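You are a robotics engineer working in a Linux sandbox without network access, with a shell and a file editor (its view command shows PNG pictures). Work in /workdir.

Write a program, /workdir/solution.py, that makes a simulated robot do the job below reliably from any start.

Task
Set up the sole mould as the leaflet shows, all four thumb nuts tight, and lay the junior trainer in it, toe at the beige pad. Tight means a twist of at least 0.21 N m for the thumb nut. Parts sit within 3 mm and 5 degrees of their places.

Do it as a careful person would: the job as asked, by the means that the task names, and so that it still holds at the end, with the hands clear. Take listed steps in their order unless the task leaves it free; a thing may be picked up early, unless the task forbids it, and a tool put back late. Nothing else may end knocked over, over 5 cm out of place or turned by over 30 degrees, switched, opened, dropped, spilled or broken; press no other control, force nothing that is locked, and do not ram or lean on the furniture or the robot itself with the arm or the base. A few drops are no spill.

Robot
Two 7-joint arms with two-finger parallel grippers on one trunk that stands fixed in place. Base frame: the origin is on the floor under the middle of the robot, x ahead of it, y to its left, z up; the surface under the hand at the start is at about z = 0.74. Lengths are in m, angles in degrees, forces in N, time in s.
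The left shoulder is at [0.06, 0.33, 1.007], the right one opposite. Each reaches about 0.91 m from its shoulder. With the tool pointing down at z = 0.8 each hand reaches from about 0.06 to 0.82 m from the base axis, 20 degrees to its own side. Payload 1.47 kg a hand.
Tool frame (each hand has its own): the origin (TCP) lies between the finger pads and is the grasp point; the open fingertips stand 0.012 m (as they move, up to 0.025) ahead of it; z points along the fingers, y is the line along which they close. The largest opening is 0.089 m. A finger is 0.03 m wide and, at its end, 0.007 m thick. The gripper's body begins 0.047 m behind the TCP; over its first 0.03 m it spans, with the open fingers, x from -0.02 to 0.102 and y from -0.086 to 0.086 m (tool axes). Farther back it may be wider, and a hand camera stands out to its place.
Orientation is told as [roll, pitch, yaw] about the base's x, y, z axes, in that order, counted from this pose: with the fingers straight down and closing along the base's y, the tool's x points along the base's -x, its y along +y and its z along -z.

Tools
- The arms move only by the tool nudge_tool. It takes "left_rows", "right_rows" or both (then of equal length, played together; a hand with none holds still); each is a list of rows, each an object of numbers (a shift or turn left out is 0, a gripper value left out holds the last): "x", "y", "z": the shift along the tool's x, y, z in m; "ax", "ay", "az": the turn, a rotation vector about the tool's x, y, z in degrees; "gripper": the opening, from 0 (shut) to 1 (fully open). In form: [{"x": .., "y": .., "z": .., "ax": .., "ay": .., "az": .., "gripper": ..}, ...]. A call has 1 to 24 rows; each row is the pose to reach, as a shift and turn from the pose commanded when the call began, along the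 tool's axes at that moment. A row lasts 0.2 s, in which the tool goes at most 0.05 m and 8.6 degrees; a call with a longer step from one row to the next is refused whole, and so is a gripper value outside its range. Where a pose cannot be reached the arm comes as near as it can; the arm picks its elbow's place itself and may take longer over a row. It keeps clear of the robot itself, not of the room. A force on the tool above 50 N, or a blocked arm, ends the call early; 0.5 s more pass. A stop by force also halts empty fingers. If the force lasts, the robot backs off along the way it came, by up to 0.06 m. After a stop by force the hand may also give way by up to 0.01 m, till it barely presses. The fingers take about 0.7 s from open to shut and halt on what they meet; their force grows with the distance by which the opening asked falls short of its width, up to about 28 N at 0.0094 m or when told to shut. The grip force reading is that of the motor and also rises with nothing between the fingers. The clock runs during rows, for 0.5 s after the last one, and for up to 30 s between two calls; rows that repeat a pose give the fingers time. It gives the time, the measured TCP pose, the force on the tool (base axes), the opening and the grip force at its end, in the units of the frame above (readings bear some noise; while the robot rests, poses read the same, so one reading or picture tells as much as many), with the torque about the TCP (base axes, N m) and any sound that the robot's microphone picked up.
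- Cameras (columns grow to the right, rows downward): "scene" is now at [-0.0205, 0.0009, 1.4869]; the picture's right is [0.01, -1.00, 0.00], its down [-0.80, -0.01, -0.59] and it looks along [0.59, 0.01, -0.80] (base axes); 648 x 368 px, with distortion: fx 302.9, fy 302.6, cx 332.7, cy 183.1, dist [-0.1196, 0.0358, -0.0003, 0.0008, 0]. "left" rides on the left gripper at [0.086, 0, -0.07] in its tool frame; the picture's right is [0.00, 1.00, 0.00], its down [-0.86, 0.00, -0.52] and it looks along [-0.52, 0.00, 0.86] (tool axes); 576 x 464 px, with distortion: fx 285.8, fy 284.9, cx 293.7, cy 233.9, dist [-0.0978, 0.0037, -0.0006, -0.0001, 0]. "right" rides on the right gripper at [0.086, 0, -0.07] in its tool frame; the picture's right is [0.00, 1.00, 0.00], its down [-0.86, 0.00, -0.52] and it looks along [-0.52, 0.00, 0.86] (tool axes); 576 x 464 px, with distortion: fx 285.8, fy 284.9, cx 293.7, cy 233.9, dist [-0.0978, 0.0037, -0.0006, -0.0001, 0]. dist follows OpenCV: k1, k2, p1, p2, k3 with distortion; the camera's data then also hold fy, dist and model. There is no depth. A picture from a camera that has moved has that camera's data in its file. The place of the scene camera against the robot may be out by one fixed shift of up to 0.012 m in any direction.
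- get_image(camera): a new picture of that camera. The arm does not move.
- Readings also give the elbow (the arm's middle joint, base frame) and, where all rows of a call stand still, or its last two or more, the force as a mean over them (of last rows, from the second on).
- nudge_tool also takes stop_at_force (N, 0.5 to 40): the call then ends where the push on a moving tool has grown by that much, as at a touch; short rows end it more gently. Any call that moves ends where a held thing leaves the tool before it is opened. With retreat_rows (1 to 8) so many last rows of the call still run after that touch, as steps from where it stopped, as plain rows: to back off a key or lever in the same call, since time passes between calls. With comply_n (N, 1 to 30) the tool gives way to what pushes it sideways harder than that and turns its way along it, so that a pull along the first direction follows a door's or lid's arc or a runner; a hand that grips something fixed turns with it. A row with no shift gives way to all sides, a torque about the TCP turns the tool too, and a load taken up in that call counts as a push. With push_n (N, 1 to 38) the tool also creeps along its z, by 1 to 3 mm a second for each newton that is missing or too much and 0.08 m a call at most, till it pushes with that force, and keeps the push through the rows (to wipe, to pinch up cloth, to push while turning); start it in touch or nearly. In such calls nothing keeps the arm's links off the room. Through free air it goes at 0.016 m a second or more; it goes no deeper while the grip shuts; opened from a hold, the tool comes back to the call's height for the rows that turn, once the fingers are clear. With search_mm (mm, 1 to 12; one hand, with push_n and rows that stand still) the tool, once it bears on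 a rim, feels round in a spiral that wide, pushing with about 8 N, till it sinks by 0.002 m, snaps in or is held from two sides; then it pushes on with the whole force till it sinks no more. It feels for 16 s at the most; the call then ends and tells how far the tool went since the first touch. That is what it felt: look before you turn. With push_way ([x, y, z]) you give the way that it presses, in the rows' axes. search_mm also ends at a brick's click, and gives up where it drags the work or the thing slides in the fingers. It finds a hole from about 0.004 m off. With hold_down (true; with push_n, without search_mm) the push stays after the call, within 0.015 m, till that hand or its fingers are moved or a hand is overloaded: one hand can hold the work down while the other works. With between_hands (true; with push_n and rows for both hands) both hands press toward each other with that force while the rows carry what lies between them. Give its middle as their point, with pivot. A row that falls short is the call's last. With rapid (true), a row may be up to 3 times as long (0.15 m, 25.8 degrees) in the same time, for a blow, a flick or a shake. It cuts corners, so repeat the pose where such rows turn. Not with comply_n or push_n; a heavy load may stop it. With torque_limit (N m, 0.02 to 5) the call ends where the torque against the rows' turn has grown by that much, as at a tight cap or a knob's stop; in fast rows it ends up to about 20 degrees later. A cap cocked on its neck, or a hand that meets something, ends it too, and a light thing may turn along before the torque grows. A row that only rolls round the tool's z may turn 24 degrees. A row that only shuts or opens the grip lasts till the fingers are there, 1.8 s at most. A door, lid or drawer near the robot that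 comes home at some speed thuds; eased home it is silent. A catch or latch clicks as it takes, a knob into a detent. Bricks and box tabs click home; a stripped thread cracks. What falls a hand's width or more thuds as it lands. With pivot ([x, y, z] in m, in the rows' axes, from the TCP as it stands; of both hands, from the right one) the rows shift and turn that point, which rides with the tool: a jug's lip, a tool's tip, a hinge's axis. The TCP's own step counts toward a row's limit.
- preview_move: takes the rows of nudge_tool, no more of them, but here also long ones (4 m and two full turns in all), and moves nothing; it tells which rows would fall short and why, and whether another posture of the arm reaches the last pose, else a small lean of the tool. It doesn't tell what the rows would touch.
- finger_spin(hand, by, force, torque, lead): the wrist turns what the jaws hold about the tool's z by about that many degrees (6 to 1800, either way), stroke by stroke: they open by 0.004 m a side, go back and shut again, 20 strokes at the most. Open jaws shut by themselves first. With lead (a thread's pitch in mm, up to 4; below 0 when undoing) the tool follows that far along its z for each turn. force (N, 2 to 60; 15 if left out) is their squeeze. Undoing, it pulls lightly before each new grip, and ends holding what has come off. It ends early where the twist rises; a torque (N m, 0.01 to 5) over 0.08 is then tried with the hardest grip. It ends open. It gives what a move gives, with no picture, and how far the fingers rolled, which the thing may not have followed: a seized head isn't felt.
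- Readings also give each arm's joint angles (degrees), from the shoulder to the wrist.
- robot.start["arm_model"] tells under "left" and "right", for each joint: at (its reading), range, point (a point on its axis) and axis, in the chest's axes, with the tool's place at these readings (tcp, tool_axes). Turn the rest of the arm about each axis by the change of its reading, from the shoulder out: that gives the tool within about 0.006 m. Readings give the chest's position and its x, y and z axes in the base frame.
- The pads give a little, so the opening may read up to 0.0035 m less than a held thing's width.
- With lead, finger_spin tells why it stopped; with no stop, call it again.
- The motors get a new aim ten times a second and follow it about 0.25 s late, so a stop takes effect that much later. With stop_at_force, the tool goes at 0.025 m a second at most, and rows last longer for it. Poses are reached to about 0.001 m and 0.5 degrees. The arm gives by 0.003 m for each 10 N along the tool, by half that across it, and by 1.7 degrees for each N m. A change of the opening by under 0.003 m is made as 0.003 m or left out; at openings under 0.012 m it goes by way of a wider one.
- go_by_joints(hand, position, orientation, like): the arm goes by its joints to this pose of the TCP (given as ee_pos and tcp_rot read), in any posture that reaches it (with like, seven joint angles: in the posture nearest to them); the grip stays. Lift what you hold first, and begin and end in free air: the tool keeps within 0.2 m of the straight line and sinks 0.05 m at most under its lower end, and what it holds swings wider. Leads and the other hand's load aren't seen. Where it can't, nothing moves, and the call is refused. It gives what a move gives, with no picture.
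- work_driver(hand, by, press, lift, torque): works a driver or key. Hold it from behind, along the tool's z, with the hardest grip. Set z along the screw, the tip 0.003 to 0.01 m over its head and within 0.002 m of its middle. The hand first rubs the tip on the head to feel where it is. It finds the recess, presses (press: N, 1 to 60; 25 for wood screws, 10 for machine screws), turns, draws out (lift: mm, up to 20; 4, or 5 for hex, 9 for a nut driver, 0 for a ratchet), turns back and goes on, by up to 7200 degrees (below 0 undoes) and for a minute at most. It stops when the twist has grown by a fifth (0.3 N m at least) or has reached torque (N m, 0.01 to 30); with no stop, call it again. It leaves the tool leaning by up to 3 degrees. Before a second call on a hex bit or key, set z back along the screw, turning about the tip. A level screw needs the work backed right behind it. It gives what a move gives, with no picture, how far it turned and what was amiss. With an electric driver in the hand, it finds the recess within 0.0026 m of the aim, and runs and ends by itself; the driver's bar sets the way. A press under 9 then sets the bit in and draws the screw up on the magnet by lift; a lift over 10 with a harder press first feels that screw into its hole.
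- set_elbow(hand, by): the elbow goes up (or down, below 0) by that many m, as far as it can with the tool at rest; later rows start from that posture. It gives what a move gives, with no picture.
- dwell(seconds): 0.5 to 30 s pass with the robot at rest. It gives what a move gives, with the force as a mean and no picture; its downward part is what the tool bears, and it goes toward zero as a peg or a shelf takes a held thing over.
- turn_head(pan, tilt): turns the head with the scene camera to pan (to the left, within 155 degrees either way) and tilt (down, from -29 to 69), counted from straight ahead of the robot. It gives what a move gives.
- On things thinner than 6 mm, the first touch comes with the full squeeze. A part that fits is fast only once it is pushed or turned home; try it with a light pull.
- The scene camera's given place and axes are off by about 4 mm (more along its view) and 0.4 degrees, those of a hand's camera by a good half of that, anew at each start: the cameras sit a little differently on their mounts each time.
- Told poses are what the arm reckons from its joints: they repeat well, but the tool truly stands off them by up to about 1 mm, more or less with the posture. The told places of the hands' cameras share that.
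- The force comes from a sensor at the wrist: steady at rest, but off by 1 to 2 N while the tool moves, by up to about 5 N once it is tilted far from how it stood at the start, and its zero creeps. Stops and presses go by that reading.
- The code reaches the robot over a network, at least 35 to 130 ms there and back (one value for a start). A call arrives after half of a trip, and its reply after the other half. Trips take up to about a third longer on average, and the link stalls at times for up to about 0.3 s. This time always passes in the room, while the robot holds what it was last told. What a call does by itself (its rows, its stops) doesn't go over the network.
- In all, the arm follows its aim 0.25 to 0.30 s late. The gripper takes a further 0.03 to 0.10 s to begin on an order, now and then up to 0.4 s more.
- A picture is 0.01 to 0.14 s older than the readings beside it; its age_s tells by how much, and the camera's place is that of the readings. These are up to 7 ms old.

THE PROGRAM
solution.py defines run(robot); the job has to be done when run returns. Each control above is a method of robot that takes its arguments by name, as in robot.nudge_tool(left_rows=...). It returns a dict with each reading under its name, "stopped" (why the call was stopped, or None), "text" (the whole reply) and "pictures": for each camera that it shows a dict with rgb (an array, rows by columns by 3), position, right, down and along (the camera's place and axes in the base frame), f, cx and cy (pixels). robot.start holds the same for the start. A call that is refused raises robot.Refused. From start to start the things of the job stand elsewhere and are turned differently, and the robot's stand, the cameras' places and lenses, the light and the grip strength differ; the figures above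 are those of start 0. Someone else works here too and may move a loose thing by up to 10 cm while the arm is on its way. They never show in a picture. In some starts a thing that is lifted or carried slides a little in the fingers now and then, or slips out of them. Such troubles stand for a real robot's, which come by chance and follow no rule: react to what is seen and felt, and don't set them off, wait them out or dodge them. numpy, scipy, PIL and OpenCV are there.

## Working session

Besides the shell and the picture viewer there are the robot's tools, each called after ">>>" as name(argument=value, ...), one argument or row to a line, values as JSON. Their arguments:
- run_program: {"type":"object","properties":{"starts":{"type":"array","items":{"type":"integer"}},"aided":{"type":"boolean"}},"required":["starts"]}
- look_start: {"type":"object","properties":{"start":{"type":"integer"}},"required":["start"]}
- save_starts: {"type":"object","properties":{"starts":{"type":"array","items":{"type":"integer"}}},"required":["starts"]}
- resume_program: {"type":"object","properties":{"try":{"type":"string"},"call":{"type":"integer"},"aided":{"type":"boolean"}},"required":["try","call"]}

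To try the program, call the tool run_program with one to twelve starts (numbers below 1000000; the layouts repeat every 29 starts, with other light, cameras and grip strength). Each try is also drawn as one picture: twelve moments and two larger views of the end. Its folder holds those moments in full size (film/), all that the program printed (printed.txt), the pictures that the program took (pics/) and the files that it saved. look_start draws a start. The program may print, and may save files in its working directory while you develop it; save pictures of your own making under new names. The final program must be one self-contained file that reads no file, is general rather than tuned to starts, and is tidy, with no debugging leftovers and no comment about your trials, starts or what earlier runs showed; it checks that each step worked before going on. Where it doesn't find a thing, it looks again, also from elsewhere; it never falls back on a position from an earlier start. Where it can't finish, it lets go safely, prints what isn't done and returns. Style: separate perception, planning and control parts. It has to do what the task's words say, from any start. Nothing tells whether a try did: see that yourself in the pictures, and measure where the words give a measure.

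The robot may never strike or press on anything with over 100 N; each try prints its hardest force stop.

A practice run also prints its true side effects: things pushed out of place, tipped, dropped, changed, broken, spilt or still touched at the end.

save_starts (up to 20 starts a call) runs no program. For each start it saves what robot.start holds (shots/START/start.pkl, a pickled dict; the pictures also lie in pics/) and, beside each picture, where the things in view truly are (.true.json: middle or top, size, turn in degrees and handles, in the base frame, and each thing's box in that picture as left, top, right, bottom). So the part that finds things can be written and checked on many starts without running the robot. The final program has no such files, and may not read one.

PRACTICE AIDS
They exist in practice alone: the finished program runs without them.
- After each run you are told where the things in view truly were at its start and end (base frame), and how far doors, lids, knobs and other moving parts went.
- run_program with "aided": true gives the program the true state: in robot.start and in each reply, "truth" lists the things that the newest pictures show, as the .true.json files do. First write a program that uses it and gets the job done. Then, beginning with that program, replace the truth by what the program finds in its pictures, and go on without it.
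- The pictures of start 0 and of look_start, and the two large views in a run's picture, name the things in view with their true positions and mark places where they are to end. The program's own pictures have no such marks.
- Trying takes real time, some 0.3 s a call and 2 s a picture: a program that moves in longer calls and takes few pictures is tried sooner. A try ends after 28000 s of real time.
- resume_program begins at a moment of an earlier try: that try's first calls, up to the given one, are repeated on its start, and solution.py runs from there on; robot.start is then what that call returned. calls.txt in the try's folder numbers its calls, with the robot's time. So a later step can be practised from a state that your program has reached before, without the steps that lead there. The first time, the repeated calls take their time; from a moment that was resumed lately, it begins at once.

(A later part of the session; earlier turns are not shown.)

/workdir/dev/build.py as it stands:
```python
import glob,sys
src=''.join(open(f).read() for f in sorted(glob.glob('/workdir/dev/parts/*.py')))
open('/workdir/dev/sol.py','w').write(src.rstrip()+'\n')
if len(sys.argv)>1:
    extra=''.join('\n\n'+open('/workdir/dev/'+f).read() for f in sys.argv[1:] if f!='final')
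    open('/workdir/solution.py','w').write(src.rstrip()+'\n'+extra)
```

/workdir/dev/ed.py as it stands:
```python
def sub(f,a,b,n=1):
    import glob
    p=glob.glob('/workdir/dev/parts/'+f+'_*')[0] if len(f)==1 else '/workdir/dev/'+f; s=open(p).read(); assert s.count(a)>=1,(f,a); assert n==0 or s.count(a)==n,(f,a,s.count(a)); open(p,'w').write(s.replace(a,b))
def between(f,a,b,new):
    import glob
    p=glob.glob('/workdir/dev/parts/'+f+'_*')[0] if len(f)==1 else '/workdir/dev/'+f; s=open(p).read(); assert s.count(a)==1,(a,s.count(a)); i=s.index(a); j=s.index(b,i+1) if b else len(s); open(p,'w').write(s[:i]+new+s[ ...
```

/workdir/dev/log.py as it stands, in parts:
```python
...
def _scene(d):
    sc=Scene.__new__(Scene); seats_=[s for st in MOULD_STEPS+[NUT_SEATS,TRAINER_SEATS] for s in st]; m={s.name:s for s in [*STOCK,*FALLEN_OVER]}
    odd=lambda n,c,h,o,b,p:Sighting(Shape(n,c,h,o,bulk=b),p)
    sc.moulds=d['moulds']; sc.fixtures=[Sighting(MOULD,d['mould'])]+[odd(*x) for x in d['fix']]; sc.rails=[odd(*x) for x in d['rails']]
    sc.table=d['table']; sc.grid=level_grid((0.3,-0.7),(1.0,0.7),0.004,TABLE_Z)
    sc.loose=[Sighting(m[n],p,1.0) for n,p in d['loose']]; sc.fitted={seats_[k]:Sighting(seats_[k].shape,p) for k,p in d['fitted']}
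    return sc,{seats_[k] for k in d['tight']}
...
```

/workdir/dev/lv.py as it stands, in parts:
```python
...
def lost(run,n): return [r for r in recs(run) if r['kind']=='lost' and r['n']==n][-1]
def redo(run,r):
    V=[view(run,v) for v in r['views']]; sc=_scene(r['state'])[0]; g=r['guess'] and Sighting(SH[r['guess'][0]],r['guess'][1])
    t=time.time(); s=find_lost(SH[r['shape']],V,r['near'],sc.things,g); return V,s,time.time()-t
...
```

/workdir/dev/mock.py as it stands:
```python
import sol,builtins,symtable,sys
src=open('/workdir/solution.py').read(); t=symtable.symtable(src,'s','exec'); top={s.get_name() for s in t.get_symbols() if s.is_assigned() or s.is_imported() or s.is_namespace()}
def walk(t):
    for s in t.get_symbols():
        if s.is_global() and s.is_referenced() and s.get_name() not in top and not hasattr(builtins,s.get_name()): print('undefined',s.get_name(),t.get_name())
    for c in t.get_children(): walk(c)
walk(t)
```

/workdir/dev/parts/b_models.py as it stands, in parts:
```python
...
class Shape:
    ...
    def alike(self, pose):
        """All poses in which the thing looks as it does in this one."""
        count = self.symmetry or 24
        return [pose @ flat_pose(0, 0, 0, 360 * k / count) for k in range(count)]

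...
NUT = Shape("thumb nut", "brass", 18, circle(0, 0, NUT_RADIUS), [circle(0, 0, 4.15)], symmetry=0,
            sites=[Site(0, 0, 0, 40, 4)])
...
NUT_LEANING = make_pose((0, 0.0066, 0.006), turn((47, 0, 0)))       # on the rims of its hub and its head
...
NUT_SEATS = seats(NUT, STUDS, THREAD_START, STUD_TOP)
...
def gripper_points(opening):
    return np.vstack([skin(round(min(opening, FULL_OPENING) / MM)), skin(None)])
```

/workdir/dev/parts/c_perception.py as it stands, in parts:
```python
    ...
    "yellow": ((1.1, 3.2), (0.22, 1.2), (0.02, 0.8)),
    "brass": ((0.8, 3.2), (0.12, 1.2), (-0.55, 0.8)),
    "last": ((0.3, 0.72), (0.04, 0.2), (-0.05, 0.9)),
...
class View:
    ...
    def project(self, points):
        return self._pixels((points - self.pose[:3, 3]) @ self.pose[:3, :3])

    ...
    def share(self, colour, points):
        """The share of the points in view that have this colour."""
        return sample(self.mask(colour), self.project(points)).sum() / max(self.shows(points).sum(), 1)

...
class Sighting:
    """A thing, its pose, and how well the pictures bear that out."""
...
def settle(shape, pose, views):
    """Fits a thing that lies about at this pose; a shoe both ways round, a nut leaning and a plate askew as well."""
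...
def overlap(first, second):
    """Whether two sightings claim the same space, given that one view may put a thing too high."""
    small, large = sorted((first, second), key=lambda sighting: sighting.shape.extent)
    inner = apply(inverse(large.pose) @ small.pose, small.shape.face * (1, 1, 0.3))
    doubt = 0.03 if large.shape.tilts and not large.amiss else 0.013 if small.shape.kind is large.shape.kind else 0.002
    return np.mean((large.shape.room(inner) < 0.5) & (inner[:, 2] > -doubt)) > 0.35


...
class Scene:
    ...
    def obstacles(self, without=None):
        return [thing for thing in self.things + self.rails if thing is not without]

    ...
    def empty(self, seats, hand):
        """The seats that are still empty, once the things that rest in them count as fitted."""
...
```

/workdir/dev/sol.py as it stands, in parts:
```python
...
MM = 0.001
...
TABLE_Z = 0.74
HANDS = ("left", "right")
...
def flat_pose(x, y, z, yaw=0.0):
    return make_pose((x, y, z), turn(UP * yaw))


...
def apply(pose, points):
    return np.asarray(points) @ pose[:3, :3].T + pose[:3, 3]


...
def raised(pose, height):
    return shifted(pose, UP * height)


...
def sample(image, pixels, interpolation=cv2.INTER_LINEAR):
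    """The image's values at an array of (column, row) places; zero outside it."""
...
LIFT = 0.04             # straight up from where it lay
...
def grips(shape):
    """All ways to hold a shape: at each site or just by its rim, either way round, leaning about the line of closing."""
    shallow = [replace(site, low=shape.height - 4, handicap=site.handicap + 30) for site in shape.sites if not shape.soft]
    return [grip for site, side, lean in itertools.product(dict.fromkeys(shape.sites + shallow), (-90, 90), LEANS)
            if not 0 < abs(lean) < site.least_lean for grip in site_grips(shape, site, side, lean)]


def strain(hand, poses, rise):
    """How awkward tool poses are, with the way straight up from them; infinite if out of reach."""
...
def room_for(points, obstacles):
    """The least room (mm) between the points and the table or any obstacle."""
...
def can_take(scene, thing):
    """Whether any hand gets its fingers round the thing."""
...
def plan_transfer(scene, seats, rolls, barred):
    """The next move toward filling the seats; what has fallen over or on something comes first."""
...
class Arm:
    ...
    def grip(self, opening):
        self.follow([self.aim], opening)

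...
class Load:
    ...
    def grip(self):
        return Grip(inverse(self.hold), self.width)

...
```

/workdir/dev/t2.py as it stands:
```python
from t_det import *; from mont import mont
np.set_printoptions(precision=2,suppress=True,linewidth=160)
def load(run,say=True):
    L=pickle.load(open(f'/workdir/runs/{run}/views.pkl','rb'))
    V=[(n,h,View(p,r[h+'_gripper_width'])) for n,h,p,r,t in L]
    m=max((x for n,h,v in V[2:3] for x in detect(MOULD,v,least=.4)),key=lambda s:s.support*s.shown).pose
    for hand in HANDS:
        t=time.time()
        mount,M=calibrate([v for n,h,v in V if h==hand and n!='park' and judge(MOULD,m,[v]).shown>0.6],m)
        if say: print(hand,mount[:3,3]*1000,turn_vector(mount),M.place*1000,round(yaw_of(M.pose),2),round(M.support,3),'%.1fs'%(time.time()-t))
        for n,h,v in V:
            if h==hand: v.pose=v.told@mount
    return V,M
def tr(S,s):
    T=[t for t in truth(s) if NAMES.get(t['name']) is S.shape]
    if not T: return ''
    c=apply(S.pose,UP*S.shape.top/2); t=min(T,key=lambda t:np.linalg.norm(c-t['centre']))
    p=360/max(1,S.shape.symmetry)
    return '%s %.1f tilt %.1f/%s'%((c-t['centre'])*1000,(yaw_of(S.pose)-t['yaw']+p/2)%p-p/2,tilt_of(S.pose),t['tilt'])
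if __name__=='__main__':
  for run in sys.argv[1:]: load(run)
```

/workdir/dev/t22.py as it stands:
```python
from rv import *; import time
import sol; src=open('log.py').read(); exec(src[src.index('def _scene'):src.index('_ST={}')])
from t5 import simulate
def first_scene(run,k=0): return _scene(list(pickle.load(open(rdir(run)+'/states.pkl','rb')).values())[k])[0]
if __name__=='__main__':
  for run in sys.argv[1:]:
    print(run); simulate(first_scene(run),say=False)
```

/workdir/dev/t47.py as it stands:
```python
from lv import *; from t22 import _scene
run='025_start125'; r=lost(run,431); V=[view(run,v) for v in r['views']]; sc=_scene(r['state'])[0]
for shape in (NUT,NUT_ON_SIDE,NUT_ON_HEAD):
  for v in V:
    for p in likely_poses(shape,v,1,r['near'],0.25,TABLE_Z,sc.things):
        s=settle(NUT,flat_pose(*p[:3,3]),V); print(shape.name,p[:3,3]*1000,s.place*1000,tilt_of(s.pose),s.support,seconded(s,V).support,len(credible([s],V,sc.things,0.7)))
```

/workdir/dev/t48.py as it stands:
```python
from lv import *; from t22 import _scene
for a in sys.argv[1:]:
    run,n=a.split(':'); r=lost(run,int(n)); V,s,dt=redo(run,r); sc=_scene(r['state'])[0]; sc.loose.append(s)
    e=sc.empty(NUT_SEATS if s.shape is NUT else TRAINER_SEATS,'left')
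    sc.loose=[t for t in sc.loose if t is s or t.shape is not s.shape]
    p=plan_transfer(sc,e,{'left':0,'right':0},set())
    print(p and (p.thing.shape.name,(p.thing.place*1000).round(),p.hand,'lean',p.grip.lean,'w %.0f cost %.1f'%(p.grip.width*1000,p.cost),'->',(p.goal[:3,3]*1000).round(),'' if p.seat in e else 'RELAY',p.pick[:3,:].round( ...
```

```bash
cd /workdir/dev; cat >> t47.py <<'E'
s=settle(NUT,flat_pose(.86392,-.19875,.74),V)
face=apply(s.pose,NUT.face)
print([v.share('brass',face) for v in V],[(t.shape.name,overlap(s,t)) for t in sc.things if overlap(s,t)])
for v in V: print(np.median(sample(v.tone,v.project(face)),axis=0))
print(sc.fixtures[1].pose, sc.fixtures[1].shape.outline.max(0))
E
./py t47.py | tail -n +6
```

```text
[np.float64(0.0924072265625), np.float64(0.0), np.float64(0.3894775390625)] []
[ 0.56  0.04 -0.64]
[ 1.85  0.42 -0.67]
[ 1.64  0.33 -0.56]
[[-0.07  0.59 -0.81  0.95]
 [-1.   -0.04  0.06  0.04]
 [ 0.    0.81  0.59  0.87]
 [ 0.    0.    0.    1.  ]] [214. 165.]
```

```bash
cd /workdir/dev; cat > /tmp/e6.py <<'E'
from ed import *
sub('c','"brass": ((0.8, 3.2), (0.12, 1.2), (-0.55, 0.8)),','"brass": ((0.8, 3.2), (0.12, 1.2), (-0.85, 0.8)),')
E
./py /tmp/e6.py; python3 build.py; ./py t48.py 025_start125:431; ls -t *.py | head -30 | tr '\n' ' '; cat rv.py; ls ../runs | awk -F_ '{print $1}' | uniq -c | tr '\n' ' '; df -h /workdir | tail -1
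```

```text
None
sol.py t47.py t48.py log.py log_pre.py t46.py t45.py dbg.py drop.py x_pd.py t44.py al.py ov.py fv.py rm.py cv_.py lv.py x_few.py rv.py x_grip.py drops.py mock.py t43.py t42.py t5.py x_tr.py t41.py t40.py x_nut.py res.py from t_det import *; from mont import mont; import glob, os
np.set_printoptions(precision=2,suppress=True,linewidth=200)
SH={s.name:s for s in list(STOCK)+[MOULD,PAD_ON_END]+FALLEN_OVER}
def rdir(run): return glob.glob(f'/workdir/runs/{run}*')[0] if not os.path.isdir(f'/workdir/runs/{run}') else f'/workdir/runs/{run}'
def pic(run,n):
    ns=[int(l.split()[0]) for l in open(rdir(run)+'/calls.txt') if 'get_image' in l]
    fs=sorted((f for f in glob.glob(f'{rdir(run)}/pics/*.png') if '/000_' not in f),key=lambda f:int(os.path.basename(f).split('_')[0]))
    f=fs[ns.index(n)-len(ns)]; d=json.load(open(f[:-3]+'json')); d['rgb']=cv2.imread(f)[...,::-1]; return d
def recs(run): return pickle.load(open(f'{rdir(run)}/rec.pkl','rb'))
def view(run,r):
    v=View(pic(run,r['n']),r['opening'],table_colour=r['colour']); v.told=r['told']; v.pose=r['pose']; return v
def crop(v,S,size=330,extra=(),pad=1.5):
    uv=v.project(apply(S[0].pose,S[0].shape.edges[:,:3])); uv=uv[uv[:,0]>-90]; lo,hi=np.maximum(uv.min(0),0),np.minimum(uv.max(0),(576,464))
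    c=(lo+hi)/2; h=max((hi-lo).max()/2*pad,30); h=min(h,260); sc=size/2/h
    A=np.array([[sc,0,size/2-c[0]*sc],[0,sc,size/2-c[1]*sc]])
    im=cv2.warpAffine(np.clip(v.image,0,255).astype(np.uint8)[...,::-1],A,(size,size),flags=cv2.INTER_CUBIC)
    for s,col in zip(S,[(0,0,255),(0,255,0),(255,0,255)]):
        e=s.shape.edges_from(apply(inverse(s.pose),v.pose[:3,3]),True); P=apply(s.pose,e[:,:3])
        for u,w in v.project(P)[v.shows(P)]@A[:,:2].T+A[:,2]: cv2.circle(im,(int(u*16),int(w*16)),14,col,-1,16,4)
    return im
def show(run,ns,size=400,cols=4):
    R={r['n']:r for r in recs(run)}; ims=[]
    for n in ns:
        r=R[n]; v=view(run,r); im=crop(v,[Sighting(SH[r['shape']],r['got']),Sighting(SH[r['shape']],r['expected'])],size)
        cv2.putText(im,'%d %s'%(n,r['kind']),(4,16),0,0.55,(255,255,0),1); ims.append(im)
    cv2.imwrite('/workdir/tmp/a.png',mont(ims,cols))
if __name__=='__main__': show(sys.argv[1],[int(x) for x in sys.argv[2:]],size=int(os.environ.get('SZ',400)),cols=int(os.environ.get('C',4)))
      1 002       1 004       1 005       1 006       4 007       2 008       4 009       6 010      10 011       2 012       1 013       2 014       1 015       1 016       1 017       1 018       1 019       2 020       8 021       1 022       4 023      12 024      12 025 /dev/vda        252G  5.9G   76G   8% /
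```

```bash
cd /workdir/dev; cat > t49.py <<'E'
from lv import *; from t22 import _scene
run='025_start125'; r=lost(run,431); V,t,dt=redo(run,r); sc=_scene(r['state'])[0]; sc.loose.append(t)
print(t.pose, can_take(sc,t))
for hand in HANDS:
    rows=[]
    for g in grips(t.shape):
        for P in t.shape.alike(t.pose):
            tool=P@g.approach; s=strain(hand,tool[None],LIFT)[0]
            if np.isfinite(s):
                pts=apply(raised(tool,t.shape.give*MM),gripper_points(g.width+.007))
                rm=[(round(room_for(pts,[o]),1),o.shape.name) for o in sc.obstacles()]
                rows.append((min(rm),round(room_for(pts,[]),1),round(g.cost,1),round(s,1),g.lean,tool[:3,2].round(2),tool[:3,1].round(2)))
    print(hand,len(rows)); [print('  ',r) for r in sorted(rows,key=lambda r:r[0],reverse=True)[:12]]
E
./py t49.py
```

```text
[[-0.98  0.01  0.21  0.86]
 [ 0.15 -0.69  0.71 -0.21]
 [ 0.16  0.72  0.68  0.75]
 [ 0.    0.    0.    1.  ]] False
left 0
right 8
   ((np.float64(0.0), 'leaflet'), np.float64(7.4), np.float64(41.8), np.float64(1.0), 55, array([ 0.57, -0.23, -0.79]), array([ 0.5 , -0.67,  0.55]))
   ((np.float64(0.0), 'leaflet'), np.float64(7.4), np.float64(41.8), np.float64(1.0), 55, array([ 0.57, -0.23, -0.79]), array([ 0.5 , -0.67,  0.55]))
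   ((np.float64(0.0), 'beige toe pad'), np.float64(0.0), np.float64(41.8), np.float64(1.3), 55, array([ 0.65, -0.38, -0.66]), array([ 0.26, -0.71,  0.66]))
   ((np.float64(0.0), 'beige toe pad'), np.float64(0.0), np.float64(41.8), np.float64(1.3), 55, array([ 0.65, -0.38, -0.66]), array([ 0.26, -0.71,  0.66]))
   ((np.float64(-18.3), 'beige toe pad'), np.float64(-18.3), np.float64(5.8), np.float64(1.0), 55, array([ 0.57, -0.23, -0.79]), array([ 0.5 , -0.67,  0.55]))
   ((np.float64(-18.3), 'beige toe pad'), np.float64(-18.3), np.float64(5.8), np.float64(1.0), 55, array([ 0.57, -0.23, -0.79]), array([ 0.5 , -0.67,  0.55]))
   ((np.float64(-23.9), 'beige toe pad'), np.float64(-23.9), np.float64(5.8), np.float64(1.3), 55, array([ 0.65, -0.38, -0.66]), array([ 0.26, -0.71,  0.66]))
   ((np.float64(-23.9), 'beige toe pad'), np.float64(-23.9), np.float64(5.8), np.float64(1.3), 55, array([ 0.65, -0.38, -0.66]), array([ 0.26, -0.71,  0.66]))
```

```bash
cd /workdir/dev; cat > t49.py <<'E'
from lv import *; from t22 import _scene
run='025_start125'; r=lost(run,431); sc=_scene(r['state'])[0]; sc.loose=[t for t in sc.loose if t.shape is not NUT]
e=sc.empty(NUT_SEATS,'left')
for x,y in ((0.5,-0.25),(0.65,-0.3),(0.75,-0.3),(0.8,-0.4)):
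    out=[]
    for yaw in range(0,360,45):
        t=Sighting(NUT,flat_pose(x,y,TABLE_Z,yaw)@NUT_LEANING,1.); sc.loose.append(t)
        p=plan_transfer(sc,e,{'left':0,'right':0},set()); sc.loose.remove(t)
        out.append(p and (p.thing.shape.name[:5],p.grip.lean,round(float(p.cost)),round(float(p.pick[2,1]),1),'' if p.seat in e else 'R'))
    print(x,y,out)
E
time ./py t49.py
```

```text
0.5 -0.25 [('thumb', 32, 2, -0.2, ''), ('thumb', -32, 3, -0.2, ''), ('thumb', 32, 2, 0.2, ''), ('thumb', 24, 1, 0.2, ''), ('thumb', -16, 1, 0.0, ''), ('thumb', -24, 2, 0.0, ''), ('thumb', -16, 1, -0.0, ''), ('thumb', 32, 2, -0.2, '')]
0.65 -0.3 [('thumb', 40, 5, 0.4, ''), ('thumb', 24, 2, 0.0, ''), ('thumb', 24, 2, 0.0, ''), ('thumb', 24, 2, 0.0, ''), ('thumb', 24, 2, 0.0, ''), ('thumb', -40, 5, 0.4, ''), ('thumb', -40, 4, 0.2, ''), ('thumb', -40, 5, -0.2, '')]
0.75 -0.3 [('thumb', 24, 2, 0.0, ''), ('thumb', 40, 3, -0.2, ''), ('thumb', 48, 5, 0.0, ''), ('thumb', 40, 3, 0.2, ''), ('thumb', 24, 2, 0.2, ''), ('thumb', 24, 2, 0.2, ''), ('thumb', -32, 3, -0.0, ''), ('thumb', 24, 2, -0.2, '')]
0.8 -0.4 [('thumb', 40, 4, -0.2, ''), ('thumb', 55, 6, -0.2, ''), None, ('thumb', 48, 5, 0.2, ''), ('thumb', 24, 2, 0.2, ''), ('thumb', 24, 2, 0.2, ''), ('thumb', -32, 3, -0.0, ''), ('thumb', 24, 2, -0.2, '')]
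real	0m8.110s
user	0m8.218s
sys	0m0.052s
```

```bash
cd /workdir/dev; cat t5.py; (time ./py t22.py $(ls ../runs | grep ^025 | head -6)) > /tmp/o1 2>&1 & (time ./py t22.py $(ls ../runs | grep ^025 | tail -6)) > /tmp/o2 2>&1; wait; cat /tmp/o1 /tmp/o2 | cut -c1-220
```

```text
from t2 import *
def rescene(sc):
    m={s.name:s for s in list(STOCK)+[MOULD]}
    for t in sc.things:
        t.shape=m.get(t.shape.name,t.shape)
    return sc
def simulate(sc,say=True):
    out=[]
    for seats_ in MOULD_STEPS+[NUT_SEATS,TRAINER_SEATS]:
        open_=list(seats_)
        n=0
        while open_:
            t=time.time()
            p=plan_transfer(sc,open_,{'left':0,'right':0},set())
            if p is None or n>8:
                print('   NO PLAN',seats_[0].shape.name,[ (x.place*1000,round(yaw_of(x.pose)),round(tilt_of(x.pose))) for x in sc.loose if x.shape is seats_[0].shape]); 
                for x in [x for x in sc.loose if x.shape is seats_[0].shape]:
                    sc.loose.remove(x); s=open_.pop(); x.pose=sc.moulds['left']@s.pose; sc.fitted[s]=x
                break
            n+=1
            relay=p.seat not in open_
            site=p.grip.skew
            if say or relay or p.cost>4: print('  %-16s %-5s site %d lean %3d cost %.1f open +%.0f pick %s roll %.0f->%.0f %s %.1fs'%(p.thing.shape.name,p.hand,site,p.grip.lean,p.cost,(p.opening-p.grip.width)*1000,(p.thing.place[:2]*1000).round(),posture(p.hand,p.pick)[2],posture(p.hand,p.goal@p.grip.pose)[2],'RELAY %s'%(p.goal[:2,3]*1000).round() if relay else '',time.time()-t))
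            p.thing.pose=p.goal
            if not relay:
                sc.loose.remove(p.thing); sc.fitted[p.seat]=p.thing; open_.remove(p.seat)
        if seats_ is NUT_SEATS:
            for s in NUT_SEATS:
                t=time.time(); st=plan_strokes(sc,s)
                print('  strokes',[(x.hand,x.grip.lean,int(x.heading),int(x.length)) for x in st],'%.1fs'%(time.time()-t))
if __name__=='__main__':
  for s in sys.argv[1:]:
    sc=rescene(pickle.load(open(f'/workdir/tmp/scene{s}.pkl','rb'))); print('start',s)
    simulate(sc)
025_start116
  wall block       left  site 0 lean  32 cost 6.1 open +15 pick [889. 321.] roll 30->92 RELAY [724. 216.] 1.2s
  strokes [('left', 0, 120, 270), ('left', 0, 120, 270)] 0.6s
  strokes [('left', 8, 45, 150), ('left', 8, 45, 150)] 0.6s
  strokes [('left', 0, 105, 270), ('left', 0, 105, 270)] 1.1s
  strokes [('left', 0, 90, 270), ('left', 0, 90, 270)] 1.2s
025_start117
  wall block       left  site 0 lean  24 cost 5.5 open +15 pick [756. -92.] roll -0->56 RELAY [684. 168.] 1.5s
  toe clamp plate  left  site 0 lean  24 cost 4.0 open +15 pick [560. 429.] roll 44->71  0.0s
  strokes [('left', 0, 120, 270), ('left', 0, 120, 270)] 0.6s
  strokes [('right', 0, 165, 270), ('right', 0, 165, 270)] 0.6s
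  strokes [('left', 0, 90, 270), ('left', 0, 90, 270)] 1.2s
  strokes [('left', 0, 90, 270), ('left', 0, 90, 270)] 1.2s
025_start119
  wall block       left  site 0 lean  16 cost 13.2 open +15 pick [749.   5.] roll -36->51 RELAY [672. 168.] 2.9s
  strokes [('left', 0, 120, 270), ('left', 0, 120, 270)] 0.6s
  strokes [('right', 0, 165, 270), ('right', 0, 165, 270)] 0.7s
  strokes [('left', 0, 90, 270), ('left', 0, 90, 270)] 1.2s
  strokes [('left', 0, 90, 270), ('left', 0, 90, 270)] 1.2s
025_start122
  heel clamp plate left  site 0 lean -24 cost 10.8 open +15 pick [432. 417.] roll 40->57 RELAY [460. 224.] 0.9s
  strokes [('left', 0, 120, 270), ('left', 0, 120, 270)] 0.6s
  strokes [('right', 0, 165, 270), ('right', 0, 165, 270)] 0.7s
  strokes [('left', 0, 105, 270), ('left', 0, 105, 270)] 1.3s
  strokes [('left', 0, 90, 270), ('left', 0, 90, 270)] 1.3s
025_start125
  wall block       left  site 0 lean  16 cost 5.1 open +15 pick [845. 368.] roll -2->57 RELAY [704. 224.] 1.1s
  strokes [('left', 16, 45, 120), ('left', 8, 30, 90)] 0.3s
  strokes [('left', 24, 30, 90), ('left', 16, 360, 60)] 0.3s
  strokes [('left', 0, 105, 270), ('left', 0, 105, 270)] 1.1s
  strokes [('left', 0, 105, 270), ('left', 0, 105, 270)] 1.2s
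025_start128
  slotted cover    right site 0 lean -40 cost 24.3 open +7 pick [765.  68.] roll 110->37 RELAY [ 535. -220.] 34.1s
  strokes [('left', 0, 120, 270), ('left', 0, 120, 270)] 0.6s
  strokes [('left', 0, 120, 270), ('left', 0, 120, 270)] 0.6s
  strokes [('left', 0, 105, 270), ('left', 0, 105, 270)] 1.2s
  strokes [('left', 0, 105, 270), ('left', 0, 105, 270)] 1.2s

real	1m24.297s
user	1m23.592s
sys	0m0.193s
025_start130
  toe clamp plate  left  site 0 lean  24 cost 4.1 open +15 pick [576. 526.] roll 34->71  0.1s
  strokes [('left', 0, 120, 270), ('left', 0, 120, 270)] 0.6s
  strokes [('right', 0, 165, 270), ('right', 0, 165, 270)] 0.6s
  strokes [('left', 0, 90, 270), ('left', 0, 90, 270)] 1.1s
  strokes [('left', 0, 90, 270), ('left', 0, 90, 270)] 1.1s
025_start131
  wall block       left  site 0 lean   8 cost 4.6 open +15 pick [797. 396.] roll 13->55 RELAY [672. 240.] 1.1s
  strokes [('left', 0, 120, 270), ('left', 0, 120, 270)] 0.6s
  strokes [('right', 8, 105, 150), ('right', 8, 105, 150)] 0.6s
  strokes [('left', 0, 90, 270), ('left', 0, 90, 270)] 1.1s
  strokes [('left', 0, 90, 270), ('left', 0, 90, 270)] 1.2s
  junior trainer   right site 0 lean   0 cost 4.1 open +29 pick [ 604. -483.] roll 7->36  0.0s
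025_start132
  wall block       left  site 0 lean  16 cost 4.8 open +15 pick [769.  74.] roll -0->85 RELAY [624. 208.] 1.3s
  strokes [('left', 0, 120, 270), ('left', 0, 120, 270)] 0.6s
  strokes [('left', 8, 45, 150), ('left', 8, 45, 150)] 0.6s
  strokes [('left', 0, 105, 270), ('left', 0, 105, 270)] 1.1s
  strokes [('left', 0, 90, 270), ('left', 0, 90, 270)] 1.1s
025_start133
  wall block       left  site 0 lean  40 cost 5.3 open +15 pick [780.  43.] roll 78->154  0.2s
  toe clamp plate  left  site 0 lean   0 cost 4.9 open +15 pick [625. 385.] roll 3->52 RELAY [684. 224.] 0.4s
  strokes [('left', 0, 120, 270), ('left', 0, 120, 270)] 0.6s
  strokes [('right', 8, 105, 150), ('right', 8, 105, 150)] 0.6s
  strokes [('left', 0, 105, 270), ('left', 0, 105, 270)] 1.2s
  strokes [('left', 0, 90, 270), ('left', 0, 90, 270)] 1.1s
025_start136
  strokes [('left', 24, 45, 120), ('left', 16, 30, 90)] 0.3s
  strokes [('left', 24, 15, 90), ('right', 16, 60, 60)] 0.3s
  strokes [('left', 0, 105, 270), ('left', 0, 105, 270)] 1.1s
  strokes [('left', 0, 90, 270), ('left', 0, 90, 270)] 1.2s
025_start138
  wall block       left  site 0 lean  16 cost 5.0 open +15 pick [827. 470.] roll -1->35 RELAY [712. 340.] 0.9s
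  heel clamp plate left  site -12 lean  40 cost 27.8 open +22 pick [410. 457.] roll -137->82 RELAY [736. 436.] 0.9s
  strokes [('left', 0, 120, 270), ('left', 0, 120, 270)] 0.6s
  strokes [('left', 0, 120, 270), ('left', 0, 120, 270)] 0.6s
  strokes [('left', 0, 105, 270), ('left', 0, 105, 270)] 1.2s
  strokes [('left', 0, 105, 270), ('left', 0, 105, 270)] 1.2s

real	0m38.734s
user	0m38.537s
sys	0m0.126s
```

```bash
cd /workdir/dev; python3 build.py log.py; python3 mock.py
```

```text
(no output)
```

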